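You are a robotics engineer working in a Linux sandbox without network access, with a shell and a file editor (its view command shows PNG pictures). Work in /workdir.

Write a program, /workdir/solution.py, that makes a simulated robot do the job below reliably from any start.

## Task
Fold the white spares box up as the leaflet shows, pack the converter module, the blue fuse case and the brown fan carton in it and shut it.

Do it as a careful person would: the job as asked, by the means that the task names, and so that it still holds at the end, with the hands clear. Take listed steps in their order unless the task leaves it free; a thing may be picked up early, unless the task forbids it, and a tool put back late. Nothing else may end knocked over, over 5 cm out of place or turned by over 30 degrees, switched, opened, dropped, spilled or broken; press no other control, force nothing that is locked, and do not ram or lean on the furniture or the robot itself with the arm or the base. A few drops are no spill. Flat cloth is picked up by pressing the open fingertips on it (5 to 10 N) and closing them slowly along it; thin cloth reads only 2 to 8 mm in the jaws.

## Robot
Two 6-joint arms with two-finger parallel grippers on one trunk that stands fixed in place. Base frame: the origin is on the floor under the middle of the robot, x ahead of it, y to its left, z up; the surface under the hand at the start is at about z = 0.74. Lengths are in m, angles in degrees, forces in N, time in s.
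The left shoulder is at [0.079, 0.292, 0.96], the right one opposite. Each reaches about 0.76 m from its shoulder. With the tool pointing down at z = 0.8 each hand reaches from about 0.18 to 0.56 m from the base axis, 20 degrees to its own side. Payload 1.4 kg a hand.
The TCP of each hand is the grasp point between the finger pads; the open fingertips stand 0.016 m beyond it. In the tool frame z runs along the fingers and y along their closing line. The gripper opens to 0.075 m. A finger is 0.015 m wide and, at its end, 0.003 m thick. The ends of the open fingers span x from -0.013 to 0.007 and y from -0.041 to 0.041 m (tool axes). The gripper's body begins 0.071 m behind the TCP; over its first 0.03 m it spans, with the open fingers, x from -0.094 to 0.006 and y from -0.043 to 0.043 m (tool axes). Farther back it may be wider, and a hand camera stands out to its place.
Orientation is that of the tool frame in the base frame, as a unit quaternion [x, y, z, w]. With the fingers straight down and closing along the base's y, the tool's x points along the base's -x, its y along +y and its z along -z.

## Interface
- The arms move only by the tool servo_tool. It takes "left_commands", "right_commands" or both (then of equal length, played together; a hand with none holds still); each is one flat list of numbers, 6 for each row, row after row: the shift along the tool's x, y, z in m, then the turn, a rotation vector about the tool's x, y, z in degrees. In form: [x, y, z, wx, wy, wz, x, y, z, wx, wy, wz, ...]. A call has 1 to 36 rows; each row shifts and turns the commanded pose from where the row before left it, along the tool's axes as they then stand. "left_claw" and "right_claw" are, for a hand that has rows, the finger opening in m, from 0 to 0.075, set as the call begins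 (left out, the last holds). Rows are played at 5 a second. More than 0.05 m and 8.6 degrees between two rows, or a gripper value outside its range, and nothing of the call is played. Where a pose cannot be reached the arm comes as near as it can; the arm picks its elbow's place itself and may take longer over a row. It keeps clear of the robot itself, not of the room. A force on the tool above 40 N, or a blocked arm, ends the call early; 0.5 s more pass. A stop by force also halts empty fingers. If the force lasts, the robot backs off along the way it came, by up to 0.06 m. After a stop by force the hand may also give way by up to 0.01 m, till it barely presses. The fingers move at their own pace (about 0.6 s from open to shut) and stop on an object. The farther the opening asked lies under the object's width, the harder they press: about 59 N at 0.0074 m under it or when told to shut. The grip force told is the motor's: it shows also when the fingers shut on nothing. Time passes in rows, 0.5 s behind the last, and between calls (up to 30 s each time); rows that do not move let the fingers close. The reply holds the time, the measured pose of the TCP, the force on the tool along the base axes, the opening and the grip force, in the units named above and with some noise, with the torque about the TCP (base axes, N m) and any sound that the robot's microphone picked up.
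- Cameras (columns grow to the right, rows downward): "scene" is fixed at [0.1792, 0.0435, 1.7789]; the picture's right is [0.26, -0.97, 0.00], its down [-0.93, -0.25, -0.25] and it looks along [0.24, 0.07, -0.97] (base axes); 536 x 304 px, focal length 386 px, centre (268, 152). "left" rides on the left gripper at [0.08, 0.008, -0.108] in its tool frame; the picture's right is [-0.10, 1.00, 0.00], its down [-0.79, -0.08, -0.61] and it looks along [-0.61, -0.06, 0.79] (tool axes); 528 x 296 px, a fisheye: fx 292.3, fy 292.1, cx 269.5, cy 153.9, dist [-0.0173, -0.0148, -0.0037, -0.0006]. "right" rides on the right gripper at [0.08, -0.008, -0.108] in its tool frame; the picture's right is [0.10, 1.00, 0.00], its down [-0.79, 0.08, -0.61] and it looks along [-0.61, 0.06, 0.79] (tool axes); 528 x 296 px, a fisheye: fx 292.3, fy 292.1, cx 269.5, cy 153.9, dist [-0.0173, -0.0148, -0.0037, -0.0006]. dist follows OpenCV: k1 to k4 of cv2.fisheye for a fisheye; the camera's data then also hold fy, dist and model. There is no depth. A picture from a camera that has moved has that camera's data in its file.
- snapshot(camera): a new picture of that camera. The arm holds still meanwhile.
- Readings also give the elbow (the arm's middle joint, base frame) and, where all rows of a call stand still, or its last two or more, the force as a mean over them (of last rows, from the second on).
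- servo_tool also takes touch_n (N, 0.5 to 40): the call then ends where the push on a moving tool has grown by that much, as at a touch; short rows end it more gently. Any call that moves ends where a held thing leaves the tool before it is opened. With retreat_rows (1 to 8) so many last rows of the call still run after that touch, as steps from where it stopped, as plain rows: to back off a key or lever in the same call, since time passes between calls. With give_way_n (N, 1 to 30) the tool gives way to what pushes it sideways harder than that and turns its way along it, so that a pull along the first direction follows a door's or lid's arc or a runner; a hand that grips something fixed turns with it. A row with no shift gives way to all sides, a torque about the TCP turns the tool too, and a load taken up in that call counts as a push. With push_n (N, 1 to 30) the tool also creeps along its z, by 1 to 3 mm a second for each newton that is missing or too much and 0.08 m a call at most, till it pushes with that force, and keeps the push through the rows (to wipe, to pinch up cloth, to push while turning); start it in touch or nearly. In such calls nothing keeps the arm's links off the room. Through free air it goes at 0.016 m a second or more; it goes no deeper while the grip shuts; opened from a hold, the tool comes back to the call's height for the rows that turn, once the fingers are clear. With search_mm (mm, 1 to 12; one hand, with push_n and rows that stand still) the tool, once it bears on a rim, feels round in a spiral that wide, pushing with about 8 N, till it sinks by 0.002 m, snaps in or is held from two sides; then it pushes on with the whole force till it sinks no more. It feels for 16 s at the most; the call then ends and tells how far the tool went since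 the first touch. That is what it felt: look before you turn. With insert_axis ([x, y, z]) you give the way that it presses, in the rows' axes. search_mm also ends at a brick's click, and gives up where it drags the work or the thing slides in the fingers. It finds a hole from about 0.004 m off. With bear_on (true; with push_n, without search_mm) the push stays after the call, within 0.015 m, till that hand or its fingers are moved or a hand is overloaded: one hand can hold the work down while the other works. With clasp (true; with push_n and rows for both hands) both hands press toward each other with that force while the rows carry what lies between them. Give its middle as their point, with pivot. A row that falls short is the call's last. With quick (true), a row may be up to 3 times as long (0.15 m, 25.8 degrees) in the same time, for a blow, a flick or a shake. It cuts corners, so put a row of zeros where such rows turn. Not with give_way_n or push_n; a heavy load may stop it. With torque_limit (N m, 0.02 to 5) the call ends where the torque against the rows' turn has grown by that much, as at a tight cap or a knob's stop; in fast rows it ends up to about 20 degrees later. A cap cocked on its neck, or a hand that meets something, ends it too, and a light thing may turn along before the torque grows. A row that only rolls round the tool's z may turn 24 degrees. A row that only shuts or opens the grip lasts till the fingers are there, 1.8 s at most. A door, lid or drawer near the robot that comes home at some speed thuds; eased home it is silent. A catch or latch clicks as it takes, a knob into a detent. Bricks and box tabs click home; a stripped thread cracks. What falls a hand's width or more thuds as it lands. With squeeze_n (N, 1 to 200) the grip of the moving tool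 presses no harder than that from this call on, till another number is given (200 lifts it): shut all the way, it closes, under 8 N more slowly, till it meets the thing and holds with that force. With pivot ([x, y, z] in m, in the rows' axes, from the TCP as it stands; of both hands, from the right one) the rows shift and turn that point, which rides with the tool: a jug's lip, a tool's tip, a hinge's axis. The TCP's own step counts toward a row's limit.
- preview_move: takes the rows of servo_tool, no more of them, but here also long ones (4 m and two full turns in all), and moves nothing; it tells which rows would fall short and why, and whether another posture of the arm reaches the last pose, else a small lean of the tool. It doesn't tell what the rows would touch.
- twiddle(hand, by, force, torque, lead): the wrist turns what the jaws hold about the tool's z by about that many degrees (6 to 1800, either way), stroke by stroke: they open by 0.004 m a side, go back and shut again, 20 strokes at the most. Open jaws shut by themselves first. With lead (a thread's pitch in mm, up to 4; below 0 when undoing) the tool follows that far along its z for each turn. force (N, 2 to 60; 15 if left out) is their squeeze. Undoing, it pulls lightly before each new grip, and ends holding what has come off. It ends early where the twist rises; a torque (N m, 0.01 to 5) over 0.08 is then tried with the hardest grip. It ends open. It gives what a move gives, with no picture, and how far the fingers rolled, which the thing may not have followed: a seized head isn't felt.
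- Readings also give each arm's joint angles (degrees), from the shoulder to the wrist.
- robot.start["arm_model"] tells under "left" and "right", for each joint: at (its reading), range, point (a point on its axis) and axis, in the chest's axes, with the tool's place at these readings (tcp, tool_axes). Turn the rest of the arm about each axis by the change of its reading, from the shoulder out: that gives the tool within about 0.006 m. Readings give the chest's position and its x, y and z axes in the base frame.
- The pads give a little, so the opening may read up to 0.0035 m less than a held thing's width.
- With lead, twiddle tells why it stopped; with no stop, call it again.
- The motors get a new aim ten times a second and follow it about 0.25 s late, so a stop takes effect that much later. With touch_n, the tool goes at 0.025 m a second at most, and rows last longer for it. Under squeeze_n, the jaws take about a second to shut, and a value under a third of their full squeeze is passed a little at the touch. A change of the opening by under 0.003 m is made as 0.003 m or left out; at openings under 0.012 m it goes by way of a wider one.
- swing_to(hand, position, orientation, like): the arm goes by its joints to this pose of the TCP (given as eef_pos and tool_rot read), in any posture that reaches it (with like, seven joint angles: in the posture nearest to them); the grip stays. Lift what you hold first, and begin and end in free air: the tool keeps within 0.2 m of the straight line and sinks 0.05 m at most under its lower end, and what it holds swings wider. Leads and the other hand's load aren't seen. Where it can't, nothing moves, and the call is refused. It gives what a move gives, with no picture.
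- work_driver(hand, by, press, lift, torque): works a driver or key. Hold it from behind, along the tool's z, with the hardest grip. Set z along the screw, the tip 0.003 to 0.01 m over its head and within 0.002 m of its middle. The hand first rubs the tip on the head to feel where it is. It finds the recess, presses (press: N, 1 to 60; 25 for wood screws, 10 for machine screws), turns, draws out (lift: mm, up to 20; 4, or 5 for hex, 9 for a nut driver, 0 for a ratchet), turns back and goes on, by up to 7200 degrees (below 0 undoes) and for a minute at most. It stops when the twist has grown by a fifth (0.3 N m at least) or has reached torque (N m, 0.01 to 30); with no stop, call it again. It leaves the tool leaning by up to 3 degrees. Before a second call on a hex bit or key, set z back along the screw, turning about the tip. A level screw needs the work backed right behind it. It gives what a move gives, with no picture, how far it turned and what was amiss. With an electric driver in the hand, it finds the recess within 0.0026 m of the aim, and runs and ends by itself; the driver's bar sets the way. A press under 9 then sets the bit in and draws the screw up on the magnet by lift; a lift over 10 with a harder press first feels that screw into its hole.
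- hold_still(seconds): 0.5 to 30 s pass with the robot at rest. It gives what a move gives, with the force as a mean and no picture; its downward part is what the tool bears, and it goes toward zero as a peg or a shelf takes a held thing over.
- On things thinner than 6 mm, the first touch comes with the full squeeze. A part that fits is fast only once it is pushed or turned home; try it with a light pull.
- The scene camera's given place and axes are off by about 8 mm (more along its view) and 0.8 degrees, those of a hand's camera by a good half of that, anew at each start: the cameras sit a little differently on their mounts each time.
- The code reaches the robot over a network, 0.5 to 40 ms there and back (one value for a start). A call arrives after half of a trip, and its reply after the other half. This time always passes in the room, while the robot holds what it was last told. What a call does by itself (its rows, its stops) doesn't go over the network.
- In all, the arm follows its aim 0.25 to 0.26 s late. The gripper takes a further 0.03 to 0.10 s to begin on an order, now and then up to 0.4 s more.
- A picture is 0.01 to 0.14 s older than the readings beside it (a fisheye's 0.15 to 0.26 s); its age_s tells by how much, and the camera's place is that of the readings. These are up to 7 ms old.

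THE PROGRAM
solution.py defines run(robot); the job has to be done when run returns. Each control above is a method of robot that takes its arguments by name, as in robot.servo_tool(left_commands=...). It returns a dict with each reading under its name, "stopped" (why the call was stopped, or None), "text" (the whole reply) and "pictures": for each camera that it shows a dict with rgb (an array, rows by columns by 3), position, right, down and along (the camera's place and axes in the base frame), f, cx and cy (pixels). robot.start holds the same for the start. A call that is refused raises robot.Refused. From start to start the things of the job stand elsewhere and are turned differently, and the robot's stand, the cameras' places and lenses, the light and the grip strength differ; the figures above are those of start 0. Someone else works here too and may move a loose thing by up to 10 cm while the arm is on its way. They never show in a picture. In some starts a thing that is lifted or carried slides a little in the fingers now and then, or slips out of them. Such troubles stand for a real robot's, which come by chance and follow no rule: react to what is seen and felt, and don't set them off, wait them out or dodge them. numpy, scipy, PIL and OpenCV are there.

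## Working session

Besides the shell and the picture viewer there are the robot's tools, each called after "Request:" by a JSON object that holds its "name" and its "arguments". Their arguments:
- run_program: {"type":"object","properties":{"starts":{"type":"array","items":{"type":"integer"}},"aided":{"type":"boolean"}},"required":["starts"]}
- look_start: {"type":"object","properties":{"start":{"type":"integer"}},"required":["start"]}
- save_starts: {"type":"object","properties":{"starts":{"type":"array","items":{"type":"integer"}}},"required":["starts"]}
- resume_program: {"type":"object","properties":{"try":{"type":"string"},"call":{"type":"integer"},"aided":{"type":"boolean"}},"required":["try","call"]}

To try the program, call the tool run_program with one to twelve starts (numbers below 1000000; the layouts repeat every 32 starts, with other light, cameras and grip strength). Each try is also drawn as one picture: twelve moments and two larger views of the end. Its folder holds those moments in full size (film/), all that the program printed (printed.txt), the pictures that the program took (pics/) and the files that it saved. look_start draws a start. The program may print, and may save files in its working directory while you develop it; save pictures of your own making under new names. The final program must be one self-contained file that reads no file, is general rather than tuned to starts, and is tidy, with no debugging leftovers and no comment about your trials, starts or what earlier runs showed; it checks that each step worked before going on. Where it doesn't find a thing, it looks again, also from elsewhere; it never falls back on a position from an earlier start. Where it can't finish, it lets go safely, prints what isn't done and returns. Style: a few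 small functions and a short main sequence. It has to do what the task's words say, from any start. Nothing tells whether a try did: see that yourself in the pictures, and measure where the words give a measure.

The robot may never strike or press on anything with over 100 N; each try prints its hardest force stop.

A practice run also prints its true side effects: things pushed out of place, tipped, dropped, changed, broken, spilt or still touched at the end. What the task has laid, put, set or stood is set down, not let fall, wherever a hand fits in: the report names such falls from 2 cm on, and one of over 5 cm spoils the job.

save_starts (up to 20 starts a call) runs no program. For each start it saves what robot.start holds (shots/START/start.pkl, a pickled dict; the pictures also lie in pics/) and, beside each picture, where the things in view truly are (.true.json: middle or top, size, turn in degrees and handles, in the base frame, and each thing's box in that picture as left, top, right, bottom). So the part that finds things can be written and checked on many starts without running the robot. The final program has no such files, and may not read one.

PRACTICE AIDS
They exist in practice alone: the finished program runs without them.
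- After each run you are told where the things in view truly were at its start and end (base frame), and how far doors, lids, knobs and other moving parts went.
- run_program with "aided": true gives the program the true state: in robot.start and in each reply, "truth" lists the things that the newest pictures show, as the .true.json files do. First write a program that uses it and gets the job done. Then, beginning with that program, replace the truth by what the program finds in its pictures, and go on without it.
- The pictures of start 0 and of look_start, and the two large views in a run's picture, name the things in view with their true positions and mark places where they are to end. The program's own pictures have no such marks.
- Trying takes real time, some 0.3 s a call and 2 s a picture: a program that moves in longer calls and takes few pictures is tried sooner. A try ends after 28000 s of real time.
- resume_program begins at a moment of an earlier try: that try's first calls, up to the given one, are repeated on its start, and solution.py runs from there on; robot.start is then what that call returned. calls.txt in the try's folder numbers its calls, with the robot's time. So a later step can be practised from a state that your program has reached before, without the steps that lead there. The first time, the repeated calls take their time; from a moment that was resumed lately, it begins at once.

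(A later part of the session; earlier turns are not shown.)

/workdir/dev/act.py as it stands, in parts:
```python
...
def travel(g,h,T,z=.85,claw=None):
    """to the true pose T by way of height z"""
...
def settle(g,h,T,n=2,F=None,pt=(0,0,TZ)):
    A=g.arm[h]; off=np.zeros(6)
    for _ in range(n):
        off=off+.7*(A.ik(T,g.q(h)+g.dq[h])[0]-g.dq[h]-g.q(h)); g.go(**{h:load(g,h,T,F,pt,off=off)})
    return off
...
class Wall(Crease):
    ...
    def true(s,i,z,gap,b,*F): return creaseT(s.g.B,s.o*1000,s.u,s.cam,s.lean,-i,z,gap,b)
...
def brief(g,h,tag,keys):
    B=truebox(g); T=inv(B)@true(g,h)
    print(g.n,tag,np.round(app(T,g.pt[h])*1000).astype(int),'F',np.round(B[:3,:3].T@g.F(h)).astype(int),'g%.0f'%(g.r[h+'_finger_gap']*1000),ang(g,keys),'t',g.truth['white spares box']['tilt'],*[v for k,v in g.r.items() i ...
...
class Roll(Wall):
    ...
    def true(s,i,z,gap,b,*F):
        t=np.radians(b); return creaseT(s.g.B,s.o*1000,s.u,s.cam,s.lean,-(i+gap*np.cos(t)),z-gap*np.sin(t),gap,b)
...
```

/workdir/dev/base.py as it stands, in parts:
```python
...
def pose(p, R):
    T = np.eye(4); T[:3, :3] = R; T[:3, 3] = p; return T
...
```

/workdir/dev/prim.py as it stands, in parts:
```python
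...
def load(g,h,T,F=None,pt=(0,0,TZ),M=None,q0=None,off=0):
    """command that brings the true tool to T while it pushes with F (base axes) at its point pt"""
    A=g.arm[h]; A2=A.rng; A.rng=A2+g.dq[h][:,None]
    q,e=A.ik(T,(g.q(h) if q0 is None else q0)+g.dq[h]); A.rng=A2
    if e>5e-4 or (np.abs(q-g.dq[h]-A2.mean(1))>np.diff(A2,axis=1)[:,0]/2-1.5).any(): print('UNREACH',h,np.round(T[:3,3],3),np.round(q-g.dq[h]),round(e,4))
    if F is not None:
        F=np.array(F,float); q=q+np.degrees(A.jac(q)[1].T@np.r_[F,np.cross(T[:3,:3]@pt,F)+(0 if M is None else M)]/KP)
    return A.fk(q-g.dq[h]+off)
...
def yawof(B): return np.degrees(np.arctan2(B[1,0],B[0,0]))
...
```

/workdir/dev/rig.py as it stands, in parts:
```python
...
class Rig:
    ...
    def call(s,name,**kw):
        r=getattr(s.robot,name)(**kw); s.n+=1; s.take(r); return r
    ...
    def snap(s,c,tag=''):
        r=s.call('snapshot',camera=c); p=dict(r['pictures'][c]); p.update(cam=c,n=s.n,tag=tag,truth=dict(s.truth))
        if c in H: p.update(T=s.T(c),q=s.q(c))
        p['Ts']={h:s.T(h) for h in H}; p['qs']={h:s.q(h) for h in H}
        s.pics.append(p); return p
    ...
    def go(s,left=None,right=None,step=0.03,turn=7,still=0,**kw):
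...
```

```bash
cd /workdir; cat dev/prim.py dev/plan.py dev/act.py; cat solution.py
```

```text
from cal import *
TZ=.0154
def load(g,h,T,F=None,pt=(0,0,TZ),M=None,q0=None,off=0):
    """command that brings the true tool to T while it pushes with F (base axes) at its point pt"""
    A=g.arm[h]; A2=A.rng; A.rng=A2+g.dq[h][:,None]
    q,e=A.ik(T,(g.q(h) if q0 is None else q0)+g.dq[h]); A.rng=A2
    if e>5e-4 or (np.abs(q-g.dq[h]-A2.mean(1))>np.diff(A2,axis=1)[:,0]/2-1.5).any(): print('UNREACH',h,np.round(T[:3,3],3),np.round(q-g.dq[h]),round(e,4))
    if F is not None:
        F=np.array(F,float); q=q+np.degrees(A.jac(q)[1].T@np.r_[F,np.cross(T[:3,:3]@pt,F)+(0 if M is None else M)]/KP)
    return A.fk(q-g.dq[h]+off)
def at(p,R,pt=(0,0,TZ)): return pose(np.array(p)-R@np.array(pt),R)
def boxpose(x,y,yaw): return pose([x,y,.74],rot([0,0,1],yaw))
def yawof(B): return np.degrees(np.arctan2(B[1,0],B[0,0]))
def drag(g,h,B1,spot,xdir,F=10,tries=3):
    """spot (mm) and camera direction in the box frame"""
    for _ in range(tries):
        g.snap('scene'); B0=truebox(g); d=inv(B0)@B1
        print('drag err',np.round(d[:2,3]*1000),round(yawof(d),1))
        if np.linalg.norm(d[:2,3])<.006 and abs(yawof(d))<2: break
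        Tb=lambda z:at(np.r_[spot,z]/1000,frame([0,0,-1],xdir))
        g.go(**{h:[load(g,h,B0@Tb(70)),load(g,h,B0@Tb(10))],h+'_claw':.075})
        g.go(**{h:load(g,h,B0@Tb(3),[0,0,-F])},step=.01)
        n=int(max(np.linalg.norm(d[:2,3])/.02,abs(yawof(d))/5))+1; off=np.zeros(6); A=g.arm[h]
        for k in list(range(1,n+1))+[n]*2:
            T=pose(B0[:3,3]+(B1[:3,3]-B0[:3,3])*k/n,rot([0,0,1],yawof(B0)+yawof(d)*k/n))@Tb(3)
            g.go(**{h:load(g,h,T,[0,0,-F],off=off)})
            X=true(g,h); X[2,3]=T[2,3]; off=off+.8*(A.ik(T,g.q(h))[0]-A.ik(X,g.q(h))[0])
        X=true(g,h); g.go(**{h:[load(g,h,X),load(g,h,pose(X[:3,3]+[0,0,.07],X[:3,:3]))]},step=.02)
    g.B=truebox(g)
class Crease:
    def __init__(s,g,h,o,u,cam,lean=0):
        s.g=g; s.h=h; s.o=np.array(o,float)/1000; s.u=np.array(u,float); s.cam=np.array(cam,float); s.lean=lean
    def T(s,uA,zA,gap,b,F=0):
        g=s.g; R0=frame([0,0,-1],s.cam); sg=-np.sign(R0[:,1]@s.u)
        R=rot(np.cross(s.u,[0,0,1]),b)@R0@rot([0,1,0],s.lean)
        pt=(0 if abs(s.lean)<2 else -.007 if s.lean>0 else .0063,sg*gap/2000,TZ); g.pt={s.h:pt}
        T=g.B@at(s.o+s.u*uA/1000+[0,0,zA/1000],R,pt)
        return load(g,s.h,T,[0,0,-F],pt)
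    def go(s,*way,claw=None,**kw):
        if claw is not None: kw[s.h+'_claw']=claw/1000
        return s.g.go(**{s.h:[s.T(*w) for w in way]},**kw)
    def gap(s): return s.g.r[s.h+'_finger_gap']*1000
def ratchet(c,key,r,tops=(20,45,50,50,50),sq=15,F=25,b0=-4):
    g=c.g; a=lambda: g.truth[key]['now']
    for i,top in enumerate(tops):
        w=8+r*np.cos(np.radians(a())); w0=min(75,w+8)
        c.go((-8+w-w0+4,12,w0,b0),claw=w0,squeeze_n=200); c.go((-8+w-w0+4,3,w0,b0,3),step=.005); c.go((-8,3,w,b0,3),claw=w,still=1)
        c.go((-8,3,w,b0,F)); c.go((-8,3,w,b0,F),claw=0,squeeze_n=sq,still=4); a1=a(); w=c.gap()
        if w<25: print('pinched',a1); return
        c.go((-6,3,w-3,top/2,F),(-4,3,w-6,top,F),turn=6,still=1); o=(a(),round(c.gap()))
        c.go((-4,3,c.gap()+8,top,8),claw=min(75,c.gap()+8),still=1,squeeze_n=200); c.go((-10,3,75,top,3),claw=75,still=1); c.go((-15,12,75,0)); g.B=truebox(g)
        print(g.n,'squeezed',a1,round(w),'top',o,'rest',a())
def swing(c,b,r=20.5,F=6):
    t=np.radians(b); return (-r*np.sin(t)-1.5*np.cos(t),1.5+r*np.cos(t)-1.5*np.sin(t),3,b,F)
def ratchet(c,key,r,tops=(20,45,50,50,50),sq=14,F=25,b0=-2.5):
    g=c.g; a=lambda: g.truth[key]['now']
    for i,top in enumerate(tops):
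        e=r*np.cos(np.radians(a())); w=e+10; d=min(20,(75-e)*.62)
        c.go((-d,12,75,b0),claw=75,squeeze_n=200); c.go((-d,3,75,b0,3),step=.005); c.go((-d/2-5,3,w,b0,3),claw=w,still=1)
        c.go((-d/2-5,3,w,b0,F)); c.go((-d/2-5,3,w,b0,F),claw=w-3.5,still=1); f0=g.r[c.h+'_grasp_force']
        c.go((-d/2-5,3,w,b0,F),claw=0,squeeze_n=sq,still=2); a1=a(); w=c.gap()
        if w<25: print('pinched',a1); return
        c.go((-8,3,w,top/2,F),(-6,3,w-3,top,F),turn=6,still=1); o=(a(),round(c.gap()),g.r[c.h+'_grasp_force'])
        c.go((-6,3,c.gap()+8,top,8),claw=min(75,c.gap()+8),still=1,squeeze_n=200); c.go((-10,3,75,top,3),claw=75,still=1); c.go((-15,12,75,0)); g.B=truebox(g)
        print(g.n,'squeezed',a1,f0,round(w),'top',o,'rest',a())
from prim import *
HAND=np.array([(x,y,z) for x in(-94,6) for y in(-43,43) for z in(-71,-101)]+[(x,y,z) for x in(62,100) for y in(-25,25) for z in(-95,-128)])/1000
def margin(A,Ts,q=None,z0=.745):
    """smallest joint margin (deg), lowest hand point, beam clearance"""
    m=99; low=9; beam=9; qs=[]
    for T in Ts:
        if q is None:
            best=None
            for j6 in(-80,0,80):
                s=A.at.copy(); s[5]=j6; r=A.ik(T,s)
                if best is None or r[1]<best[1]: best=r
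            q,e=best
        else: q,e=A.ik(T,q)
        if e>5e-4: return -e*1000,0,0,[q]
        m=min(m,(np.diff(A.rng,axis=1)[:,0]/2-np.abs(q-A.rng.mean(1))).min()); qs.append(q)
        P=app(T,HAND); pts=A.chain(q)[1]; low=min(low,P[:,2].min()-z0,pts[3:5,2].min()-.047-z0)
        P=np.vstack([P,T[:3,3]]); d=lambda P:np.hypot(np.maximum(P[:,0]-.167,0),np.maximum(P[:,2]-.86,0)).min()
        beam=min(beam,d(P),d(pts[3:5])-.047)
    return m,low,beam,qs
def creaseT(B,o,u,cam,lean,uA,zA,gap,b):
    o=np.array(o,float)/1000; u=np.array(u,float)
    R0=frame([0,0,-1],cam); sg=-np.sign(R0[:,1]@u)
    R=rot(np.cross(u,[0,0,1]),b)@R0@rot([0,1,0],lean)
    pt=(0 if abs(lean)<2 else -.007 if lean>0 else .0063,sg*gap/2000,TZ)
    return B@at(o+u*uA/1000+[0,0,zA/1000],R,pt)
def options(arms,B,os,u,way,leans=(0,-15,15,-30,30),n=3):
    out=[]
    for h in H:
        for o in os:
            for sg in(1,-1):
                cam=sg*np.cross(u,[0,0,1])
                for l in leans:
                    m,low,beam,qs=margin(arms[h],[creaseT(B,o,u,cam,l,*w) for w in way])
                    if m>0: out.append((round(min(m,25)-abs(l)/5+min(0,low*1000-10)+min(0,beam*1000-40),1),h,o,cam.astype(int).tolist(),l,round(m),round(low*1000),round(beam*1000),np.round(qs[-1]).astype(int).tolist()))
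    return sorted(out,key=lambda r:-r[0])[:n]
WAY=[(-12,3,70,0),(-8,3,50,25),(-8,3,40,50),(-18,12,3,58)]
if __name__=='__main__':
    g=pickle.load(open('runs/028_start0/state_175.pkl','rb')); arms=g['arm']
    print(arms['left'].rng.tolist(),arms['right'].rng.tolist())
    for x,y,yaw in[(.40,.11,0),(.40,.11,15),(.40,.11,30),(.46,.11,0),(.46,.11,25),(.40,.2,0),(.46,.2,0),(.46,.2,-20)]:
        print(x,y,yaw)
        for r in options(arms,boxpose(x,y,yaw),[(-101.5,d,0) for d in(-45,45)],(-1,0,0),WAY,n=2): print('   ',r)
from plan import *
def best_q(A,T,q0=None):
    rs=[]
    for j6 in(-80,0,80):
        s=A.at.copy(); s[5]=j6; rs.append(A.ik(T,s))
    return min(rs,key=lambda r:r[1])[0]
def up(T,z): T=T.copy(); T[2,3]=max(T[2,3],z); return T
def travel(g,h,T,z=.85,claw=None):
    """to the true pose T by way of height z"""
    A=g.arm[h]; kw={} if claw is None else {h+'_claw':claw/1000}
    q0=A.ik(up(true(g,h),z),g.q(h)+g.dq[h])[0]; q1=best_q(A,up(T,z))
    if true(g,h)[2,3]<z-.005: g.go(**{h:A.fk(q0-g.dq[h])})
    n=int(np.abs(q1-q0).max()/12)+1; W=[]
    for k in range(1,n+1):
        q=q0+(q1-q0)*k/n; X=A.fk(q)
        if X[2,3]<z-.01: q=A.ik(up(X,z),q)[0]
        W.append(A.fk(q-g.dq[h]))
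    g.go(**{h:W},step=.045,turn=8,squeeze_n=200,**kw)
    g.go(**{h:load(g,h,T)})
def settle(g,h,T,n=2,F=None,pt=(0,0,TZ)):
    A=g.arm[h]; off=np.zeros(6)
    for _ in range(n):
        off=off+.7*(A.ik(T,g.q(h)+g.dq[h])[0]-g.dq[h]-g.q(h)); g.go(**{h:load(g,h,T,F,pt,off=off)})
    return off
def crease(g,o,u,way,hands=H,leans=(0,-15,15,-30,30)):
    r=[x for x in options(g.arm,g.B,o,u,way,leans,n=99) if x[1] in hands][0]; print(r)
    c=Crease(g,r[1],r[2],u,r[3],r[4]); c.true=lambda *w:creaseT(g.B,r[2],u,r[3],r[4],*w)
    return c
def slide(g,h,Tb,B1):
    """carry the pinched box to B1; Tb: tool pose in the box frame"""
    B0=g.B; d=inv(B0)@B1; n=int(max(np.linalg.norm(d[:2,3])/.025,abs(yawof(d))/6))+1
    W=[pose(B0[:3,3]+(B1[:3,3]-B0[:3,3])*k/n,rot([0,0,1],yawof(B0)+yawof(d)*k/n))@Tb for k in range(1,n+1)]
    g.go(**{h:[load(g,h,T) for T in W]}); settle(g,h,W[-1]); g.B=B1
def park(g,h):
    s=1 if h=='left' else -1
    travel(g,h,pose([.30,.36*s,.97],DOWN),claw=75)
def ratchet(c,key,r,tops=(20,32,32,32,32,32),sq=16,F=28,b0=-2.5,hold=8):
    g=c.g; a=lambda: round(sum(g.truth[k]['now'] for k in key.split()),1)
    for i,top in enumerate(tops):
        e=r*np.cos(np.radians(a())); w=e+10; d=min(20,(75-e)*.62)
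        c.go((-d,12,75,b0),claw=75,squeeze_n=200); c.go((-d,3,75,b0,3),step=.005); c.go((-d/2-5,3,w,b0,3),claw=w,still=1)
        c.go((-d/2-5,3,w,b0,F)); c.go((-d/2-5,3,w,b0,F),claw=w-3.5,still=1); f0=g.r[c.h+'_grasp_force']
        c.go((-d/2-5,3,w,b0,F),claw=0,squeeze_n=sq,still=2); a1=a(); w=c.gap()
        if w<25: print('pinched',a1); return True
        c.go((-8,3,w,top/2,F),(-6,3,w-3,top,F),turn=6,still=1); a2=a(); g.call('hold_still',seconds=hold); o=(a2,a(),round(c.gap()))
        c.go((-6,3,c.gap()+8,top,8),claw=min(75,c.gap()+8),still=1,squeeze_n=200); c.go((-10,3,75,top,3),claw=75,still=1); c.go((-15,12,75,0)); g.B=truebox(g)
        print(g.n,'squeezed',a1,f0,round(w),'top',o,'rest',a())
def bt(g,tip,z,x,pt=(0,0,TZ)): return g.B@at(np.array(tip,float)/1000,frame(z,x),pt)
def lean(az,deg):
    """tool direction, deg off the vertical toward azimuth az"""
    a,d=np.radians([az,deg]); return np.array([np.cos(a)*np.sin(d),np.sin(a)*np.sin(d),-np.cos(d)])
def hold(g,h,spot,z,x,F=25):
    T=lambda k:bt(g,np.r_[spot,3]-np.array(z)*k,z,x)
    print('hold margin',np.round(margin(g.arm[h],[T(0)])[:3],3))
    travel(g,h,T(80),claw=0); g.go(**{h:load(g,h,T(8))}); settle(g,h,T(8),1); g.go(**{h:load(g,h,T(0),[0,0,-3])},step=.004); g.go(**{h:load(g,h,T(0),[0,0,-F])})
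def unhold(g,h,d=.08):
    X=true(g,h); g.go(**{h:[load(g,h,X),load(g,h,pose(X[:3,3]+[0,0,d],X[:3,:3]))]},step=.02)
def ear(g,h,sx,sy,z,x,key,top=135,r=42,zt=32,hold=20):
    sk='sR' if sx>0 else 'sL'; th=np.radians(g.truth[sk]['now']); out=53*np.cos(th)
    def P(a,zz=zt,o=0):
        a=np.radians(a); d=np.array([-sx*np.sin(a),sy*np.cos(a)]); n=np.array([sx*np.cos(a),sy*np.sin(a)])
        return bt(g,np.r_[np.array([sx*101.5,sy*78.2])+r*d+(8+o)*n,zz],z,x)
    print('ear margin',np.round(margin(g.arm[h],[P(a) for a in(0,60,top)])[:3],3))
    travel(g,h,P(0,75,out+10),claw=0); g.go(**{h:load(g,h,P(0,zt,out+10))}); o=[]
    for a in range(0,top+1,15):
        g.go(**{h:load(g,h,P(a))}); o.append((a,g.truth[key]['now'],g.truth[sk]['now']))
    print(o); rep(g,key,[h]); g.call('hold_still',seconds=hold); m=g.truth[key]['now']
    g.go(**{h:[load(g,h,P(a)) for a in(top-20,top-40,top-60,top-75)]+[load(g,h,P(top-75,80))]}); print('max',m,'rest',g.truth[key]['now'],g.truth[sk]['now'])
def earT(B,sx,sy,a,cs,r=36,zt=30,o=0):
    a=np.radians(a); d=np.array([-sx*np.sin(a),sy*np.cos(a),0]); n=np.array([sx*np.cos(a),sy*np.sin(a),0])
    return B@pose([sx*.1015,0,.0015],rot([0,sx,0],6*min(1,a/1.2)))@at((np.array([0,sy*78.2,zt])+r*d+o*n)/1000,frame([0,0,-1],cs*d))
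def ear(g,h,sx,sy,cs,top=128,hold=30):
    key='e'+('f' if sy<0 else 'b')+('R' if sx>0 else 'L'); sk='s'+key[2]; P=lambda a,**k:earT(g.B,sx,sy,a,cs,**k)
    m=margin(g.arm[h],[P(a) for a in(0,60,top)]); print(key,'margin',np.round(m[:3],3))
    travel(g,h,P(0,zt=75,o=12),claw=55); g.go(**{h:load(g,h,P(0,o=12))}); off=settle(g,h,P(0,o=12),1)
    g.go(**{h:load(g,h,P(0),off=off),h+'_claw':0},still=4); o=[(g.r[h+'_finger_gap'],g.truth[sk]['now'])]
    for a in (30,60,90,110,top):
        g.go(**{h:[load(g,h,P(a-10),off=off),load(g,h,P(a),off=off)]}); o.append((a,g.truth[key]['now'],g.truth[sk]['now'],g.r[h+'_ft_torque'][2]))
    g.call("hold_still",seconds=hold); m=g.truth[key]['now']
    g.go(**{h:[load(g,h,P(a)) for a in(top-15,95,80)]}); g.go(**{h:load(g,h,P(80)),h+'_claw':.03},still=2); g.go(**{h:load(g,h,P(80,zt=85))}); rep(g,'max %.0f'%m,[h])
def regrip(g,h,o,u,B1,cam,th=70):
    c=Crease(g,h,o,u,cam,0); c.true=lambda *w:creaseT(g.B,o,u,cam,0,*w)
    travel(g,h,c.true(-15,70,55,0),claw=55); c.go((-15,25,55,0)); c.go((-1.5,25,3,0),claw=0,still=4)
    slide(g,h,inv(g.B)@c.true(-1.5,25,3,0),B1); c.go((-15,25,55,0),claw=55,still=2); c.go((-15,75,55,0))
TS=np.array([(0,0,10,6),(-8,0,-15,17),(-22,0,-45,32)]+[(x,y,-88,22) for x in(-76,-44,-12) for y in(-25,25)]+[(80,0,-108,24),(40,0,-115,14),(-43,0,-125,42)])/1000
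def spheres(A,q):
    T,p,_=A.chain(q); t=np.linspace(0,1,6)[:,None]; w=app(T,TS[-1,:3])
    P=np.vstack([app(T,TS[:,:3]),p[1]+(p[2]-p[1])*t,p[2]+(p[3]-p[2])*t,p[3]+(p[4]-p[3])*t[::2],p[4]+(w-p[4])*t[::2]])
    return P,np.r_[TS[:,3],[.047]*15,[.042]*3]
def clear(a,b): return (np.linalg.norm(a[0][:,None]-b[0][None],axis=2)-a[1][:,None]-b[1][None]).min()
def other(h): return H[h=='left']
def autohold(g,h,spots,Ts,F=10,dry=False):
    o=other(h); sp=[spheres(g.arm[o],best_q(g.arm[o],T)) for T in Ts]; out=[]; A=g.arm[h]
    for s in spots:
        p=app(g.B,np.r_[s,3]/1000); az=np.degrees(np.arctan2(*(p-A.pt[0])[1::-1]))
        for da,l in((0,0),(0,15),(0,30),(-45,25),(45,25),(0,40)):
            for ca in(90,-90,180):
                R=frame(lean(az+da,l),lean(az+ca,90)); m,low,beam,qs=margin(A,[at(p,R)])
                if m>0:
                    c=min(clear(spheres(A,qs[0]),v) for v in sp)
                    out.append((min(m,20)+min(c*1000-60,0)/2+min(beam*1000-70,0)/2+min(low*1000-55,0)/2-l/8,s,da,l,ca,int(m),int(c*1000),int(beam*1000),int(low*1000),g.B[:3,:3].T@R))
    b=max(out,key=lambda r:r[0]); print('holder',b[:-1])
    if not dry: hold(g,h,b[1],b[-1][:,2],b[-1][:,0],F)

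def radhold(g,h,s,da,l,ca,F=10):
    p=app(g.B,np.r_[s,3]/1000); az=np.degrees(np.arctan2(*(p-g.arm[h].pt[0])[1::-1])); R=g.B[:3,:3].T@frame(lean(az+da,l),lean(az+ca,90))
    hold(g,h,s,R[:,2],R[:,0],F)
class Wall(Crease):
    """way point: finger A's tip (inward, up), gap, tilt (+ = body inward), force (inward, down)"""
    def true(s,i,z,gap,b,*F): return creaseT(s.g.B,s.o*1000,s.u,s.cam,s.lean,-i,z,gap,b)
    def T(s,i,z,gap,b,Fi=0,Fd=0):
        g=s.g; sg=-np.sign(frame([0,0,-1],s.cam)[:,1]@s.u); pt=(0,sg*gap/2000,TZ); g.pt={s.h:pt}
        return load(g,s.h,s.true(i,z,gap,b),g.B[:3,:3]@(-s.u*Fi-[0,0,Fd]),pt,off=getattr(s,'off',0))
def ang(g,keys): return ' '.join('%s %.0f'%(k,g.truth[k]['now']) for k in keys.split())
def brief(g,h,tag,keys):
    B=truebox(g); T=inv(B)@true(g,h)
    print(g.n,tag,np.round(app(T,g.pt[h])*1000).astype(int),'F',np.round(B[:3,:3].T@g.F(h)).astype(int),'g%.0f'%(g.r[h+'_finger_gap']*1000),ang(g,keys),'t',g.truth['white spares box']['tilt'],*[v for k,v in g.r.items() if 'sound' in k or 'hear' in k])
CAP=np.array([5,5,4,20,20,8.])
def follow(c,*way,ds=9,gain=.7,extra=0,cb=None):
    g=c.g; h=c.h; A=g.arm[h]; c.off=getattr(c,'off',0)+np.zeros(6)
    for w in way:
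        w=np.array(w,float); w0=np.array(getattr(c,'w',w),float); n=max(1,int(np.ceil(np.abs((w-w0)[:4]*[1,1,.7,1.5]).max()/ds)))
        for k in list(range(1,n+1))+[n]*extra:
            v=w0+(w-w0)*k/n; kw={'claw':v[2] if v[2]>3.1 else 0} if abs(w[2]-w0[2])>1 else {}
            c.go(v,**kw)
            c.off=np.clip(c.off+gain*(A.ik(c.true(*v),g.q(h)+g.dq[h])[0]-g.dq[h]-g.q(h)),-CAP,CAP)
        c.w=w
        if cb: cb(w)
def hinge_torque(c):
    g=c.g; h=c.h; B=truebox(g); ax=B[:3,:3]@np.cross(c.u,[0,0,1]); p=app(B,c.o)
    return -float(ax@(np.array(g.r[h+'_ft_torque'])+np.cross(true(g,h)[:3,3]-p,g.F(h))))
K='fw wt iw sL sR efL efR'
def four_ears(g):
    park(g,'right'); radhold(g,'right',(0,-172),0,30,90); g.B=truebox(g)
    for e in[(1,1,1),(1,-1,1),(-1,1,-1)]: ear(g,'left',*e)
    unhold(g,'right'); g.B=truebox(g); radhold(g,'right',(75,-175),50,35,135); g.B=truebox(g)
    ear(g,'left',-1,-1,-1); unhold(g,'right'); park(g,'right'); g.snap('scene'); g.B=truebox(g)
def inner_up(g,B1):
    c=crease(g,[(-25,-134.5,0)],(0,-1,0),[(-12,3,70,0),(-8,3,50,25),(-8,3,45,50)],['left'],(0,))
    travel(g,c.h,c.true(-12,70,75,0),claw=75); g.snap(c.h)
    ratchet(c,'wt iw',58.8,tops=(30,40,40,40,40,40),hold=30,b0=-4)
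    g.B=truebox(g); c=Wall(g,'left',(-25,-134.5,0),(0,-1,0),(-1,0,0))
    c.go((18,3,18,0)); c.go((12,3,40,0),claw=40,still=2,squeeze_n=200); c.go((10,25,40,0)); g.B=truebox(g); c.go((-3,25,3,0),claw=0,still=4); g.B=truebox(g)
    slide(g,'left',inv(g.B)@c.true(-3,25,3,0),B1); c.go((5,25,50,0),claw=50,still=2); c.go((5,90,50,0)); g.B=truebox(g)
def front_up(g,h='right'):
    c=Wall(g,h,(-10,-81.5,0),(0,-1,0),(-1,0,0),-20)
    def P(a,p):
        r=np.radians; return (-53*np.cos(r(a))-33*np.cos(r(p))-2*np.sin(r(p)),1.5+53*np.sin(r(a))+32*np.sin(r(p)),3,p-90)
    travel(g,h,c.true(-75,85,50,-25),claw=50); c.go((-52,38,50,-25)); c.off=settle(g,h,c.true(-52,38,50,-25),1)
    c.go(P(0,65),claw=0,still=4); brief(g,h,'pinch',K); c.w=P(0,65)
    follow(c,*[P(a,65+a*.4) for a in(20,40,55,70)]); brief(g,h,'up',K)
    g.call('hold_still',seconds=30); c.off=0; c.go(P(50,75)); c.go((-25,80,50,-15),claw=50,still=2); c.go((-40,125,75,-15),claw=75); c.go((-100,125,75,-15),(-100,70,75,-15)); g.B=truebox(g); brief(g,h,'free',K); g.snap(h)
class Roll(Wall):
    """way point: finger B's tip (inward, up), gap, tilt (+ = body inward), force (inward, down)"""
    def true(s,i,z,gap,b,*F):
        t=np.radians(b); return creaseT(s.g.B,s.o*1000,s.u,s.cam,s.lean,-(i+gap*np.cos(t)),z-gap*np.sin(t),gap,b)
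    def T(s,i,z,gap,b,Fi=0,Fd=0):
        g=s.g; sg=np.sign(frame([0,0,-1],s.cam)[:,1]@s.u); pt=(0,sg*gap/2000,TZ); g.pt={s.h:pt}
        return load(g,s.h,s.true(i,z,gap,b),g.B[:3,:3]@(-s.u*Fi-[0,0,Fd]),pt,off=getattr(s,'off',0))
def polar(r,a,o=0): 
    a=np.radians(a); return (-r*np.cos(a)-o*np.sin(a),1.5+r*np.sin(a)-o*np.cos(a))
def ear(g,h,sx,sy,cs,top=142,hold=30,r=44,zt=33):
    key='e'+('f' if sy<0 else 'b')+('R' if sx>0 else 'L'); sk='s'+key[2]; P=lambda a,zt=zt,o=0:earT(g.B,sx,sy,a,cs,r,zt,o)
    m=margin(g.arm[h],[P(a) for a in(0,60,top)])
    travel(g,h,P(0,zt=75,o=12),claw=55); g.go(**{h:load(g,h,P(0,o=12))}); off=settle(g,h,P(0,o=12),1)
    g.go(**{h:load(g,h,P(0),off=off),h+'_claw':0},still=4); o=[g.r[h+'_finger_gap']]
    for a in (60,110,top):
        g.go(**{h:[load(g,h,P(b),off=off) for b in range(a-(45 if a<120 else 20),a+1,5)]}); o.append((a,g.truth[key]['now'],g.truth[sk]['now']))
    g.call("hold_still",seconds=hold); mx=g.truth[key]['now']
    g.go(**{h:[load(g,h,P(a)) for a in(top-15,top-30,95,88)]}); g.go(**{h:load(g,h,P(88)),h+'_claw':.03},still=2); g.go(**{h:load(g,h,P(88,zt=85))})
    print(g.n,key,'margin %.0f'%m[0],o,'max',mx,'rest',g.truth[key]['now'],sk,g.truth[sk]['now'])
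def AB(A,zB,iB=-3):
    return (iB,zB,np.hypot(A[0]-iB,A[1]-zB),-np.degrees(np.arctan2(A[1]-zB,A[0]-iB)))
def AG(A,gap,b):
    t=np.radians(b); return (A[0]-gap*np.cos(t),A[1]+gap*np.sin(t),gap,b)
def anchor(g,h):
    g.anc=(h,app(true(g,h),[0,0,TZ]),g.B.copy())
_take=Rig.take
def take(s,r):
    _take(s,r)
    if getattr(s,'anc',None) and 'clock' in r:
        h,p,B=s.anc; s.B=B.copy(); s.B[:2,3]+=(app(true(s,h),[0,0,TZ])-p)[:2]
Rig.take=take
def PR(fw,wt,iw,r,o=2):
    d=lambda a:np.array([-np.cos(np.radians(a)),np.sin(np.radians(a))])
    return np.array([0,1.5])+53*d(fw)+6.8*d(fw+wt)+r*d(fw+wt+iw)+o*d(fw+wt+iw-90)
def wall(g,h,o,u,cam,ln=0): return Wall(g,h,o,u,cam,ln)
def passes(c,key,L=53.5,d=15,F=28,sq=16,top=32,n=6,hold=8):
    g=c.g; a=lambda: round(sum(g.truth[k]['now'] for k in key.split()),1); b0=-5
    travel(g,c.h,c.true(d,70,75,b0),claw=75); c.go((d,12,75,b0)); c.off=settle(g,c.h,c.true(d,12,75,b0),1)
    c.go((d,3,75,b0,0,3),step=.005); c.go((d,3,75,b0,0,F)); w=75
    for i in range(n):
        c.go((d,3,w-5,b0,0,F),claw=0,squeeze_n=sq,still=5); w=c.gap(); o=[a(),round(w,1)]
        t=top if i else 22
        c.go((d,3,w-1,t/2,0,F),(d,3,w-5,t,0,F),turn=5,still=2); w1=c.gap(); o+=[a(),round(w1,1)]
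        if w1<40: c.go((d,3,w1,t,0,F),still=2); w1=c.gap(); o+=[a(),round(w1,1)]
        g.call('hold_still',seconds=30 if w1<30 else hold); o+=[a(),round(c.gap())]
        c.go((d,3,(w1+w)/2+3,t,0,F*.6),claw=min(75,(w1+w)/2+3),squeeze_n=200,still=1)
        c.go((d,3,w+2,t/2,0,F*.6),claw=min(75,w+2)); c.go((d,3,w+2,b0,0,F)); w=w+2
        brief(g,c.h,str(o),key)
        if w1<30: break
    c.go((d,3,w,0),still=1); c.go((d,12,w,0)); g.B=truebox(g)
def closing(c,key,d=42,F=25,t=28):
    g=c.g
    c.go((d,12,75,0),claw=75,still=1); c.go((d,3,75,0,0,3),step=.005); c.go((d,3,75,5,0,F)); brief(g,c.h,'down',key)
    for w,b in((62,t*.7),(50,t),(40,t),(32,t),(27,t),(23,t)):
        c.go((d,3,w,b,0,F),claw=w,still=1); brief(g,c.h,'%d f%.0f'%(w,g.r[c.h+'_grasp_force']),key)
    g.call('hold_still',seconds=30); brief(g,c.h,'held',key)
    for w,b in((35,t),(50,t),(62,t*.7),(75,5)): c.go((d,3,w,b,0,F*.6),claw=w)
    c.go((d,3,75,0)); c.go((d,75,75,0)); brief(g,c.h,'rest',key); g.B=truebox(g)
def passes(c,key,L=53.5,F=28,sq=16,top=32,n=6,hold=8,goal=88,dmax=44):
    g=c.g; a=lambda: round(sum(g.truth[k]['now'] for k in key.split()),1); r=np.radians
    for i in range(n):
        a0=a(); e=L*np.cos(r(a0))+1.5*np.sin(r(a0)); b0=-4.5 if a0<6 else 0; d=min(69-e,dmax+4); w=d+e-3
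        if i==0: travel(g,c.h,c.true(d,70,75,b0),claw=75)
        c.go((d,12,75,b0),claw=75); c.off=settle(g,c.h,c.true(d,12,75,b0),1)
        c.go((d,3,75,b0,0,3),step=.005); d-=4; c.go((d,3,w,b0,0,3),claw=w,still=1); c.go((d,3,w,b0,0,F))
        c.go((d,3,w,b0,0,F),claw=0,squeeze_n=sq,still=2); w=c.gap(); o=[a(),round(w,1)]
        t=top if i else 25
        if w>30: c.go((d,3,w-2,t/2,0,F),(d,3,w-7,t,0,F),turn=5,still=2)
        else: c.go((d,3,w,t,0,F),turn=5,still=2)
        w1=c.gap(); o+=[a(),round(w1,1)]
        if w1<42: c.go((d,3,w1,t,0,F),still=2); w1=c.gap(); o+=[a(),round(w1,1)]
        g.call('hold_still',seconds=30 if w1<35 else hold); w1=c.gap(); o+=[a(),round(w1)]
        c.go((d,3,w1+10,t,0,F*.4),claw=min(75,w1+10),squeeze_n=200,still=1)
        c.go((d,3,75,t*.7,0,5),claw=75,still=1); c.go((d,3,75,0,0,2),(d,12,75,0)); g.B=truebox(g)
        brief(g,c.h,'d%.0f '%d+str(o)+' box %s %.1f'%(np.round(g.B[:2,3]*1000),yawof(g.B)),key)
        if a()>goal: break
    c.go((d,75,75,0))
def passes(c,key,L=53.5,F=20,sq=8,top=36,n=6,hold=30,first=True):
    g=c.g; a=lambda: round(sum(g.truth[k]['now'] for k in key.split()),1); r=np.radians
    for i in range(n):
        a0=a(); e=L*np.cos(r(a0))+1.5*np.sin(r(a0)); b0=-4.5 if a0<6 else 0; d=min(71-e,22); w=d+e-1
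        if i==0 and first: travel(g,c.h,c.true(d,70,75,b0),claw=75)
        c.go((d,12,75,b0),claw=75); c.off=settle(g,c.h,c.true(d,12,75,b0),1)
        c.go((d,3,75,b0,0,3),step=.005); d-=2; c.go((d,3,w,b0,0,3),claw=w,still=1); c.go((d,3,w,b0,0,F))
        c.go((d,3,w,b0,0,F),claw=0,squeeze_n=sq if a0<30 else 2*sq,still=2); w=c.gap(); o=[a(),round(w,1)]
        if w<25: print('pinched',o); return
        t=top; c.go((d-4,3,w-6,t/2,0,F),(d-10,3,w-14,t,0,F),turn=5,still=2); d-=10
        g.call('hold_still',seconds=hold); w1=c.gap(); o+=[a(),round(w1)]
        c.go((d,3,w1+10,t,0,F*.4),claw=min(75,w1+10),squeeze_n=200,still=1)
        c.go((d,3,75,t*.7,0,5),claw=75,still=1); c.go((d,3,75,0,0,2),(d,12,75,0)); g.B=truebox(g)
        brief(g,c.h,'d%.0f '%d+str(o)+' box %s %.1f'%(np.round(g.B[:2,3]*1000),yawof(g.B)),key)
def upright(c,key,b=34):
    g=c.g; c.go((0,3,6,0,0,2)); c.go((4,5,14,0),claw=14,squeeze_n=200); c.go((4,25,14,0)); g.B=truebox(g); c.go((1.5,25,3,0),claw=0,still=2); brief(g,c.h,'pinch',key)
    S=lambda b:(lambda s:(-s[0],s[1],s[2],s[3]))(swing(c,b,r=23.5))
    c.go(*[S(x) for x in np.linspace(0,b,6)[1:]],still=1); g.call('hold_still',seconds=30); brief(g,c.h,'swung',key)
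    c.go(*[S(x) for x in np.linspace(b,0,4)[1:]]); g.B=truebox(g)
def closing(c,key,d=46,F=25,t=28):
    g=c.g
    c.go((d,12,75,0),claw=75,still=1); c.off=settle(g,c.h,c.true(d,12,75,0),1); c.go((d+3,3,75,0,0,3),step=.005); c.go((d+6,3,75,3,0,F)); brief(g,c.h,'down',key)
    for w,b in((54,5),(52,t*.6),(48,t),(40,t),(34,t),(29,t),(25,t),(22,t)):
        c.go((d+6,3,w,b,0,F),claw=w,still=1); brief(g,c.h,'%d f%.0f'%(w,g.r[c.h+'_grasp_force']),key)
    g.call('hold_still',seconds=30); brief(g,c.h,'held',key)
    for w,b in((35,t),(50,t),(62,t*.7),(75,5)): c.go((d,3,w,b,0,F*.6),claw=w)
    c.go((d,3,75,0)); c.go((d,75,75,0)); brief(g,c.h,'rest',key); g.B=truebox(g)
def tab(g,tag,h='right'):
    t=g.truth; f,w,i=[t[k]['now'] for k in('fw','wt','iw')]; p=PR(f,w,i,54.9,0); x=g.r['text']
    print(g.n,tag,f,w,i,'tab y %.2f z %.2f'%(p[0]-81.5,p[1]),'gap %.1f F %.0f'%(g.r[h+'_finger_gap']*1000,g.r[h+'_grasp_force']),np.round(g.F(h)),[l for l in x.split('\n') if any(k in l.lower() for k in('click','sound','heard','microph'))])
def passes(c,key,L=53.5,F=22,top=36,n=7,hold=30,first=True):
    g=c.g; a=lambda: round(sum(g.truth[k]['now'] for k in key.split()),1); r=np.radians
    for i in range(n):
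        a0=a(); e=L*np.cos(r(a0))+1.5*np.sin(r(a0)); b0=-4.5 if a0<6 else 0; d=min(71-e,22); w=d+e-1
        if i==0 and first: travel(g,c.h,c.true(d,70,75,b0),claw=75); g.snap(c.h)
        c.go((d,12,75,b0),claw=75); c.off=settle(g,c.h,c.true(d,12,75,b0),1)
        c.go((d,3,75,b0,0,3),step=.005); d-=2; c.go((d,3,w,b0,0,3),claw=w,still=1); c.go((d+4,3,w,b0,0,F))
        c.go((d+4,3,w-3,b0,0,F),claw=0,squeeze_n=15 if a0<6 or a0>30 else 10,still=2); w=c.gap(); o=[a(),round(w,1)]
        if w<25: print('pinched',o); g.call('hold_still',seconds=30); c.go((0,3,6,0,0,2)); c.go((d,12,75,0),claw=75,squeeze_n=200); g.B=truebox(g); return
        t=top; c.go((d-4,3,w-6,t/2,0,F),(d-10,3,w-14,t,0,F),turn=5,still=2); d-=10
        g.call('hold_still',seconds=hold); w1=c.gap(); o+=[a(),round(w1)]
        c.go((d,3,w1+10,t,0,F*.4),claw=min(75,w1+10),squeeze_n=200,still=1)
        c.go((d,3,75,t*.7,0,5),claw=75,still=1); c.go((d,3,75,0,0,2),(d,12,75,0)); g.B=truebox(g)
        brief(g,c.h,'d%.0f '%d+str(o)+' box %s %.1f'%(np.round(g.B[:2,3]*1000),yawof(g.B)),key)
        if a()>50: return
def closing(c,key,d=46,F=22,t=28,ws=(40,34,29)):
    g=c.g
    c.go((d,12,75,0),claw=75,still=1); c.off=settle(g,c.h,c.true(d,12,75,0),1); c.go((d+3,3,75,0,0,3),step=.005); c.go((d+6,3,75,3,0,F)); o=[]
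    for w,b in[(d+8,5),(d+6,t*.6),(d+2,t)]+[(w,t) for w in ws]:
        c.go((d+6,3,w,b,0,F),claw=w,still=1); o.append((w,g.truth[key]['now'],round(g.r[c.h+'_grasp_force'])))
    g.call('hold_still',seconds=30); brief(g,c.h,str(o),key)
    for w,b in((35,t),(50,t),(62,t*.7),(75,5)): c.go((d,3,w,b,0,F*.6),claw=w)
    c.go((d,3,75,0)); c.go((d,75,75,0)); brief(g,c.h,'rest',key); g.B=truebox(g)
import sys; sys.path.insert(0,'/workdir/dev')
from act import *
def run(robot):
    g=resume(robot,'069_start0',584)
    try: main(g)
    finally: g.dump()
def main(g):
    g.snap('scene'); g.B=truebox(g)
    for k in('wL','wR','lid','fl','bw'): print(k,np.round(app(inv(g.B),g.truth[k]['pivot'])*1000))
    for key,sx in(('wR',1),('wL',-1)):
        c=wall(g,'left',(sx*97.5,225,0),(sx,0,0),(0,1,0),0); print(np.round(margin(g.arm['left'],[c.true(15,3,70,0),c.true(10,3,45,36)])[:3],3))
        passes(c,key,L=45); g.save(); closing(c,key,d=40,ws=(34,28,23,19)); g.save()
    park(g,'left'); g.snap('scene'); g.save()
```

View /workdir/v/leaf.png

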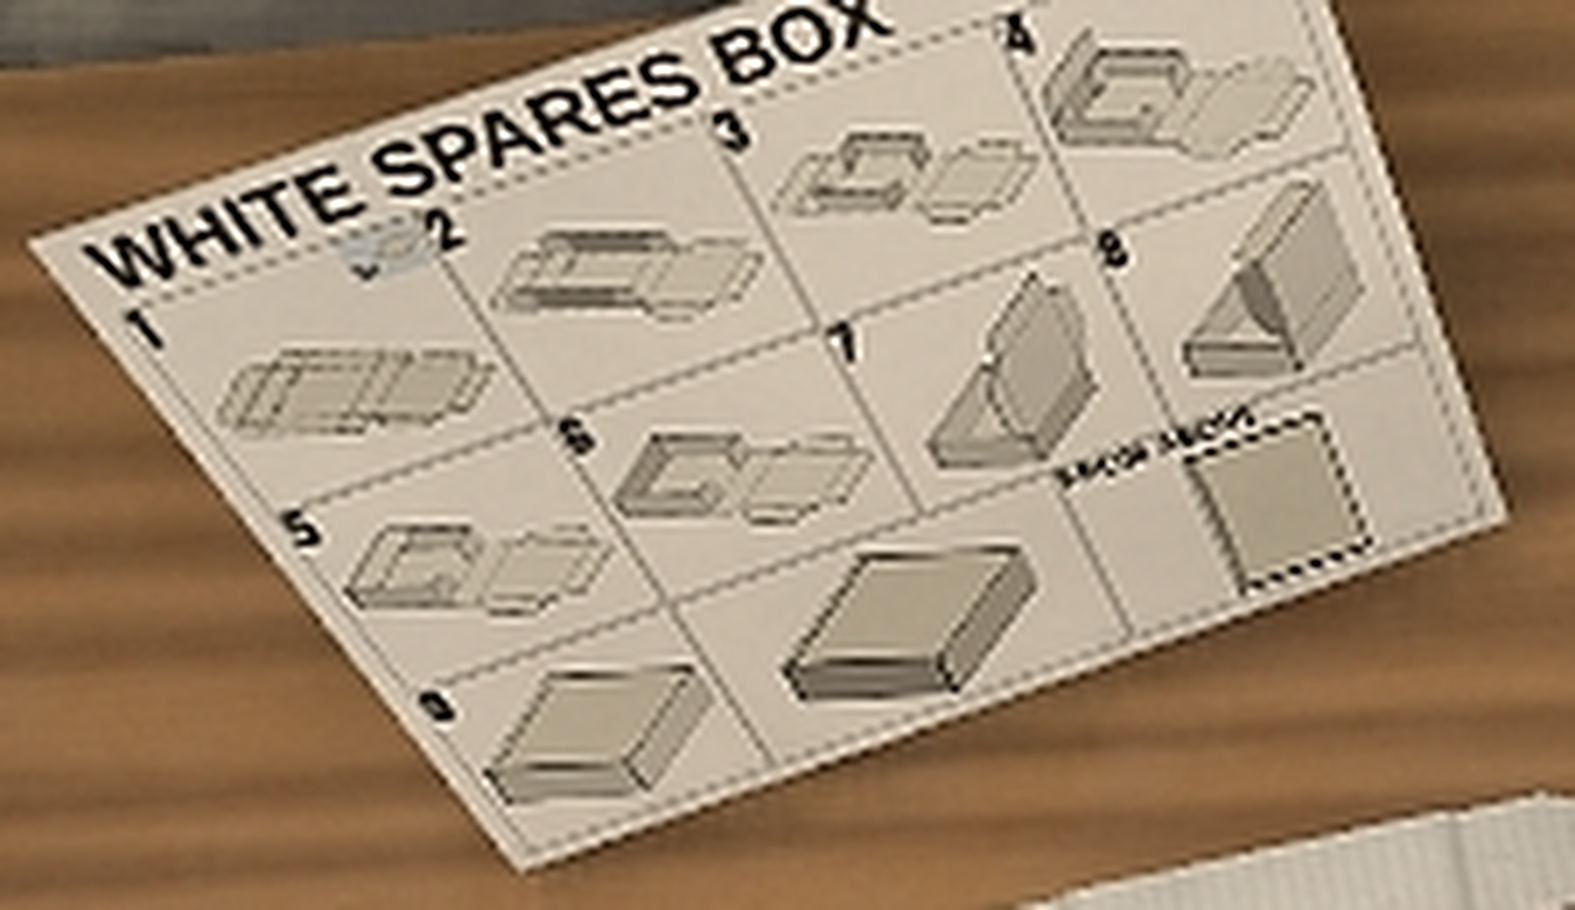

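```bash
cd /workdir; ls runs/070_start0 runs/070_start0/pics | head -40; cat runs/070_start0/printed.txt | tail -30; ls v | head -80
```

```text
runs/070_start0:
calls.txt
film
film.png
log.pkl
pics
printed.txt
solution.py
state_621.pkl
state_639.pkl

runs/070_start0/pics:
655_scene.json
655_scene.png
656_scene.json
656_scene.png
659_left.json
659_left.png
621 d10 [34.9, 59.5, 121.6, 3] box [382. 142.] 7.8 [102 223  10] F [-2 -1  1] g75 wR 71 t 0
#### state 621 
STOP stopped in row 2 (left hand): the arm was blocked (hand on something outside); the command []
STOP stopped in row 2 (left hand): the arm was blocked (hand on something outside); the command []
633 [(48, 95.1, 0), (46, 108.4, 0), (42, 117.6, 0), (34, 127.1, 0), (28, 94.3, 0), (23, 91.1, 0), (19, 96.1, 1)] [119 210   4] F [1 1 2] g19 wR 96 t 0
639 rest [119 216  68] F [0 0 0] g75 wR 75 t 0
#### state 639 
[7.69  0.056 0.   ]
STOP  ["left : row 11 (row 11: the arm would meet the robot's body; short by 0.013 m and 1.0 degrees)"]
Traceback (most recent call last):
  File "solution.py", line 5, in run
    try: main(g)
         ~~~~^^^
  File "solution.py", line 12, in main
    passes(c,key,L=45); g.save(); closing(c,key,d=40,ws=(34,28,23,19)); g.save()
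    ~~~~~~^^^^^^^^^^^^
  File "/workdir/dev/act.py", line 264, in passes
    if i==0 and first: travel(g,c.h,c.true(d,70,75,b0),claw=75); g.snap(c.h)
                       ~~~~~~^^^^^^^^^^^^^^^^^^^^^^^^^^^^^^^^^^
  File "/workdir/dev/act.py", line 18, in travel
    g.go(**{h:W},step=.045,turn=8,squeeze_n=200,**kw)
    ~~~~^^^^^^^^^^^^^^^^^^^^^^^^^^^^^^^^^^^^^^^^^^^^^
  File "/workdir/dev/rig.py", line 78, in go
    if short and getattr(s,'strict',True): raise RuntimeError('short')
                                           ^^^^^^^^^^^^^^^^^^^^^^^^^^^
RuntimeError: short
all_a.png
all_b.png
all_c.png
cal.pkl
leaf.png
m.png
m2.png
map0.png
map1.png
o.png
probe_body.pkl
s0_left.png
s0_right.png
s0_scene.png
```

```bash
cd /workdir; cat >> dev/act.py <<'EOF'
def flatten(c,key,d=50,F=15,end=12):
    g=c.g
    travel(g,c.h,c.true(d,75,75,0),claw=75); g.snap(c.h); g.B=truebox(g)
    c.go((d,12,75,0),claw=75,still=1); c.off=settle(g,c.h,c.true(d,12,75,0),1); c.go((d+2,3,75,0,0,3),step=.005); c.go((d+4,3,75,3,0,F)); o=[]
    for w,b in[(d+8,5),(d+5,17),(d+1,27),(40,27),(33,27),(29,25),(27,18),(26,end)]:
        c.go((d+4,3,w,b,0,F),claw=w,still=1); o.append((w,g.truth[key]['now'],round(g.r[c.h+'_grasp_force'])))
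    g.call('hold_still',seconds=30); brief(g,c.h,str(o),key)
    for w,b in((29,25),(38,27),(50,27),(62,18),(75,5)): c.go((d,3,w,b,0,F*.6),claw=w)
    c.go((d,3,75,0)); c.go((d,75,75,0)); g.B=truebox(g); brief(g,c.h,'rest box %s %.1f'%(np.round(g.B[:2,3]*1000),yawof(g.B)),key)
import cal as _cal
def truebox(g):
    b=g.truth['white spares box']; c=np.array(b['centre']); c[2]=0.74
    return pose(c,rot([0,0,1],b['yaw']+getattr(g,'yaw0',0)))
EOF
python3 - <<'EOF'
import pickle
L=pickle.load(open('/workdir/runs/070_start0/log.pkl','rb'))['log']
for t in L[1][1]['truth']: print(t)
EOF
```

```text
{'name': 'white spares box', 'centre': [0.4, 0.153, 0.741], 'size': [0.203, 0.163, 0.003], 'yaw': -3.0, 'tilt': 0, 'foot_top_z': [0.74, 0.743]}
{'name': 'converter module', 'centre': [0.571, -0.081, 0.749], 'size': [0.076, 0.044, 0.018], 'yaw': -130.0, 'tilt': 0, 'foot_top_z': [0.74, 0.758]}
{'name': 'white spares box inside', 'top': [0.4, 0.154, 0.743], 'size': [0.176, 0.126], 'yaw': -3.0}
{'name': 'blue fuse case', 'centre': [0.406, -0.308, 0.749], 'size': [0.07, 0.045, 0.019], 'yaw': -120.0, 'tilt': 0, 'foot_top_z': [0.74, 0.759]}
{'name': 'brown fan carton', 'centre': [0.434, -0.145, 0.749], 'size': [0.05, 0.05, 0.018], 'yaw': 18.0, 'tilt': 0, 'foot_top_z': [0.74, 0.758]}
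{'name': 'white spares box left lid wing', 'centre': [0.293, 0.373, 0.742], 'handles': [[0.278, 0.386, 0.742]], 'moves': 'turns', 'axis': [0.05, 1.0, 0.0], 'pivot': [0.314, 0.369, 0.741], 'now': 0.1, 'shut_open': [90.0, 0.0]}
{'name': 'white spares box left back ear', 'centre': [0.332, 0.238, 0.768], 'handles': [[0.354, 0.24, 0.758]], 'moves': 'turns', 'axis': [0.01, 0.0, -1.0], 'pivot': [0.302, 0.236, 0.769], 'now': 82.8, 'shut_open': [90.0, 0.0]}
{'name': 'white spares box lid flap', 'centre': [0.415, 0.443, 0.764], 'handles': [[0.415, 0.444, 0.778]], 'moves': 'turns', 'axis': [1.0, -0.05, 0.0], 'pivot': [0.414, 0.44, 0.741], 'now': 83.3, 'shut_open': [90.0, 0.0]}
{'name': 'white spares box lid', 'centre': [0.411, 0.364, 0.741], 'moves': 'turns', 'axis': [1.0, -0.05, 0.0], 'pivot': [0.407, 0.287, 0.741], 'now': 0.0, 'shut_open': [90.0, 0.0]}
{'name': 'white spares box back wall', 'centre': [0.405, 0.261, 0.741], 'moves': 'turns', 'axis': [1.0, -0.05, 0.0], 'pivot': [0.404, 0.234, 0.741], 'now': -0.0, 'shut_open': [90.0, 0.0]}
{'name': 'white spares box left side', 'centre': [0.298, 0.158, 0.768], 'moves': 'turns', 'axis': [0.05, 1.0, 0.0], 'pivot': [0.298, 0.158, 0.741], 'now': 89.6, 'shut_open': [90.0, 0.0]}
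{'name': 'white spares box right back ear', 'centre': [0.477, 0.231, 0.768], 'handles': [[0.454, 0.236, 0.764]], 'moves': 'turns', 'axis': [0.01, 0.0, 1.0], 'pivot': [0.505, 0.226, 0.769], 'now': 81.8, 'shut_open': [90.0, 0.0]}
{'name': 'white spares box right lid wing', 'centre': [0.528, 0.361, 0.742], 'handles': [[0.545, 0.373, 0.742]], 'moves': 'turns', 'axis': [-0.05, -1.0, 0.0], 'pivot': [0.507, 0.359, 0.741], 'now': 0.5, 'shut_open': [90.0, 0.0]}
{'name': 'white spares box wall top', 'centre': [0.396, 0.074, 0.794], 'moves': 'turns', 'axis': [-1.0, 0.05, 0.0], 'pivot': [0.396, 0.071, 0.794], 'now': 93.0, 'shut_open': [90.0, 0.0]}
{'name': 'white spares box right side', 'centre': [0.501, 0.148, 0.768], 'moves': 'turns', 'axis': [-0.05, -1.0, 0.0], 'pivot': [0.501, 0.148, 0.741], 'now': 89.6, 'shut_open': [90.0, 0.0]}
{'name': 'white spares box inner wall', 'centre': [0.396, 0.078, 0.768], 'handles': [[0.396, 0.079, 0.75]], 'moves': 'turns', 'axis': [-1.0, 0.05, 0.0], 'pivot': [0.396, 0.078, 0.794], 'now': 86.2, 'shut_open': [90.0, 0.0]}
```

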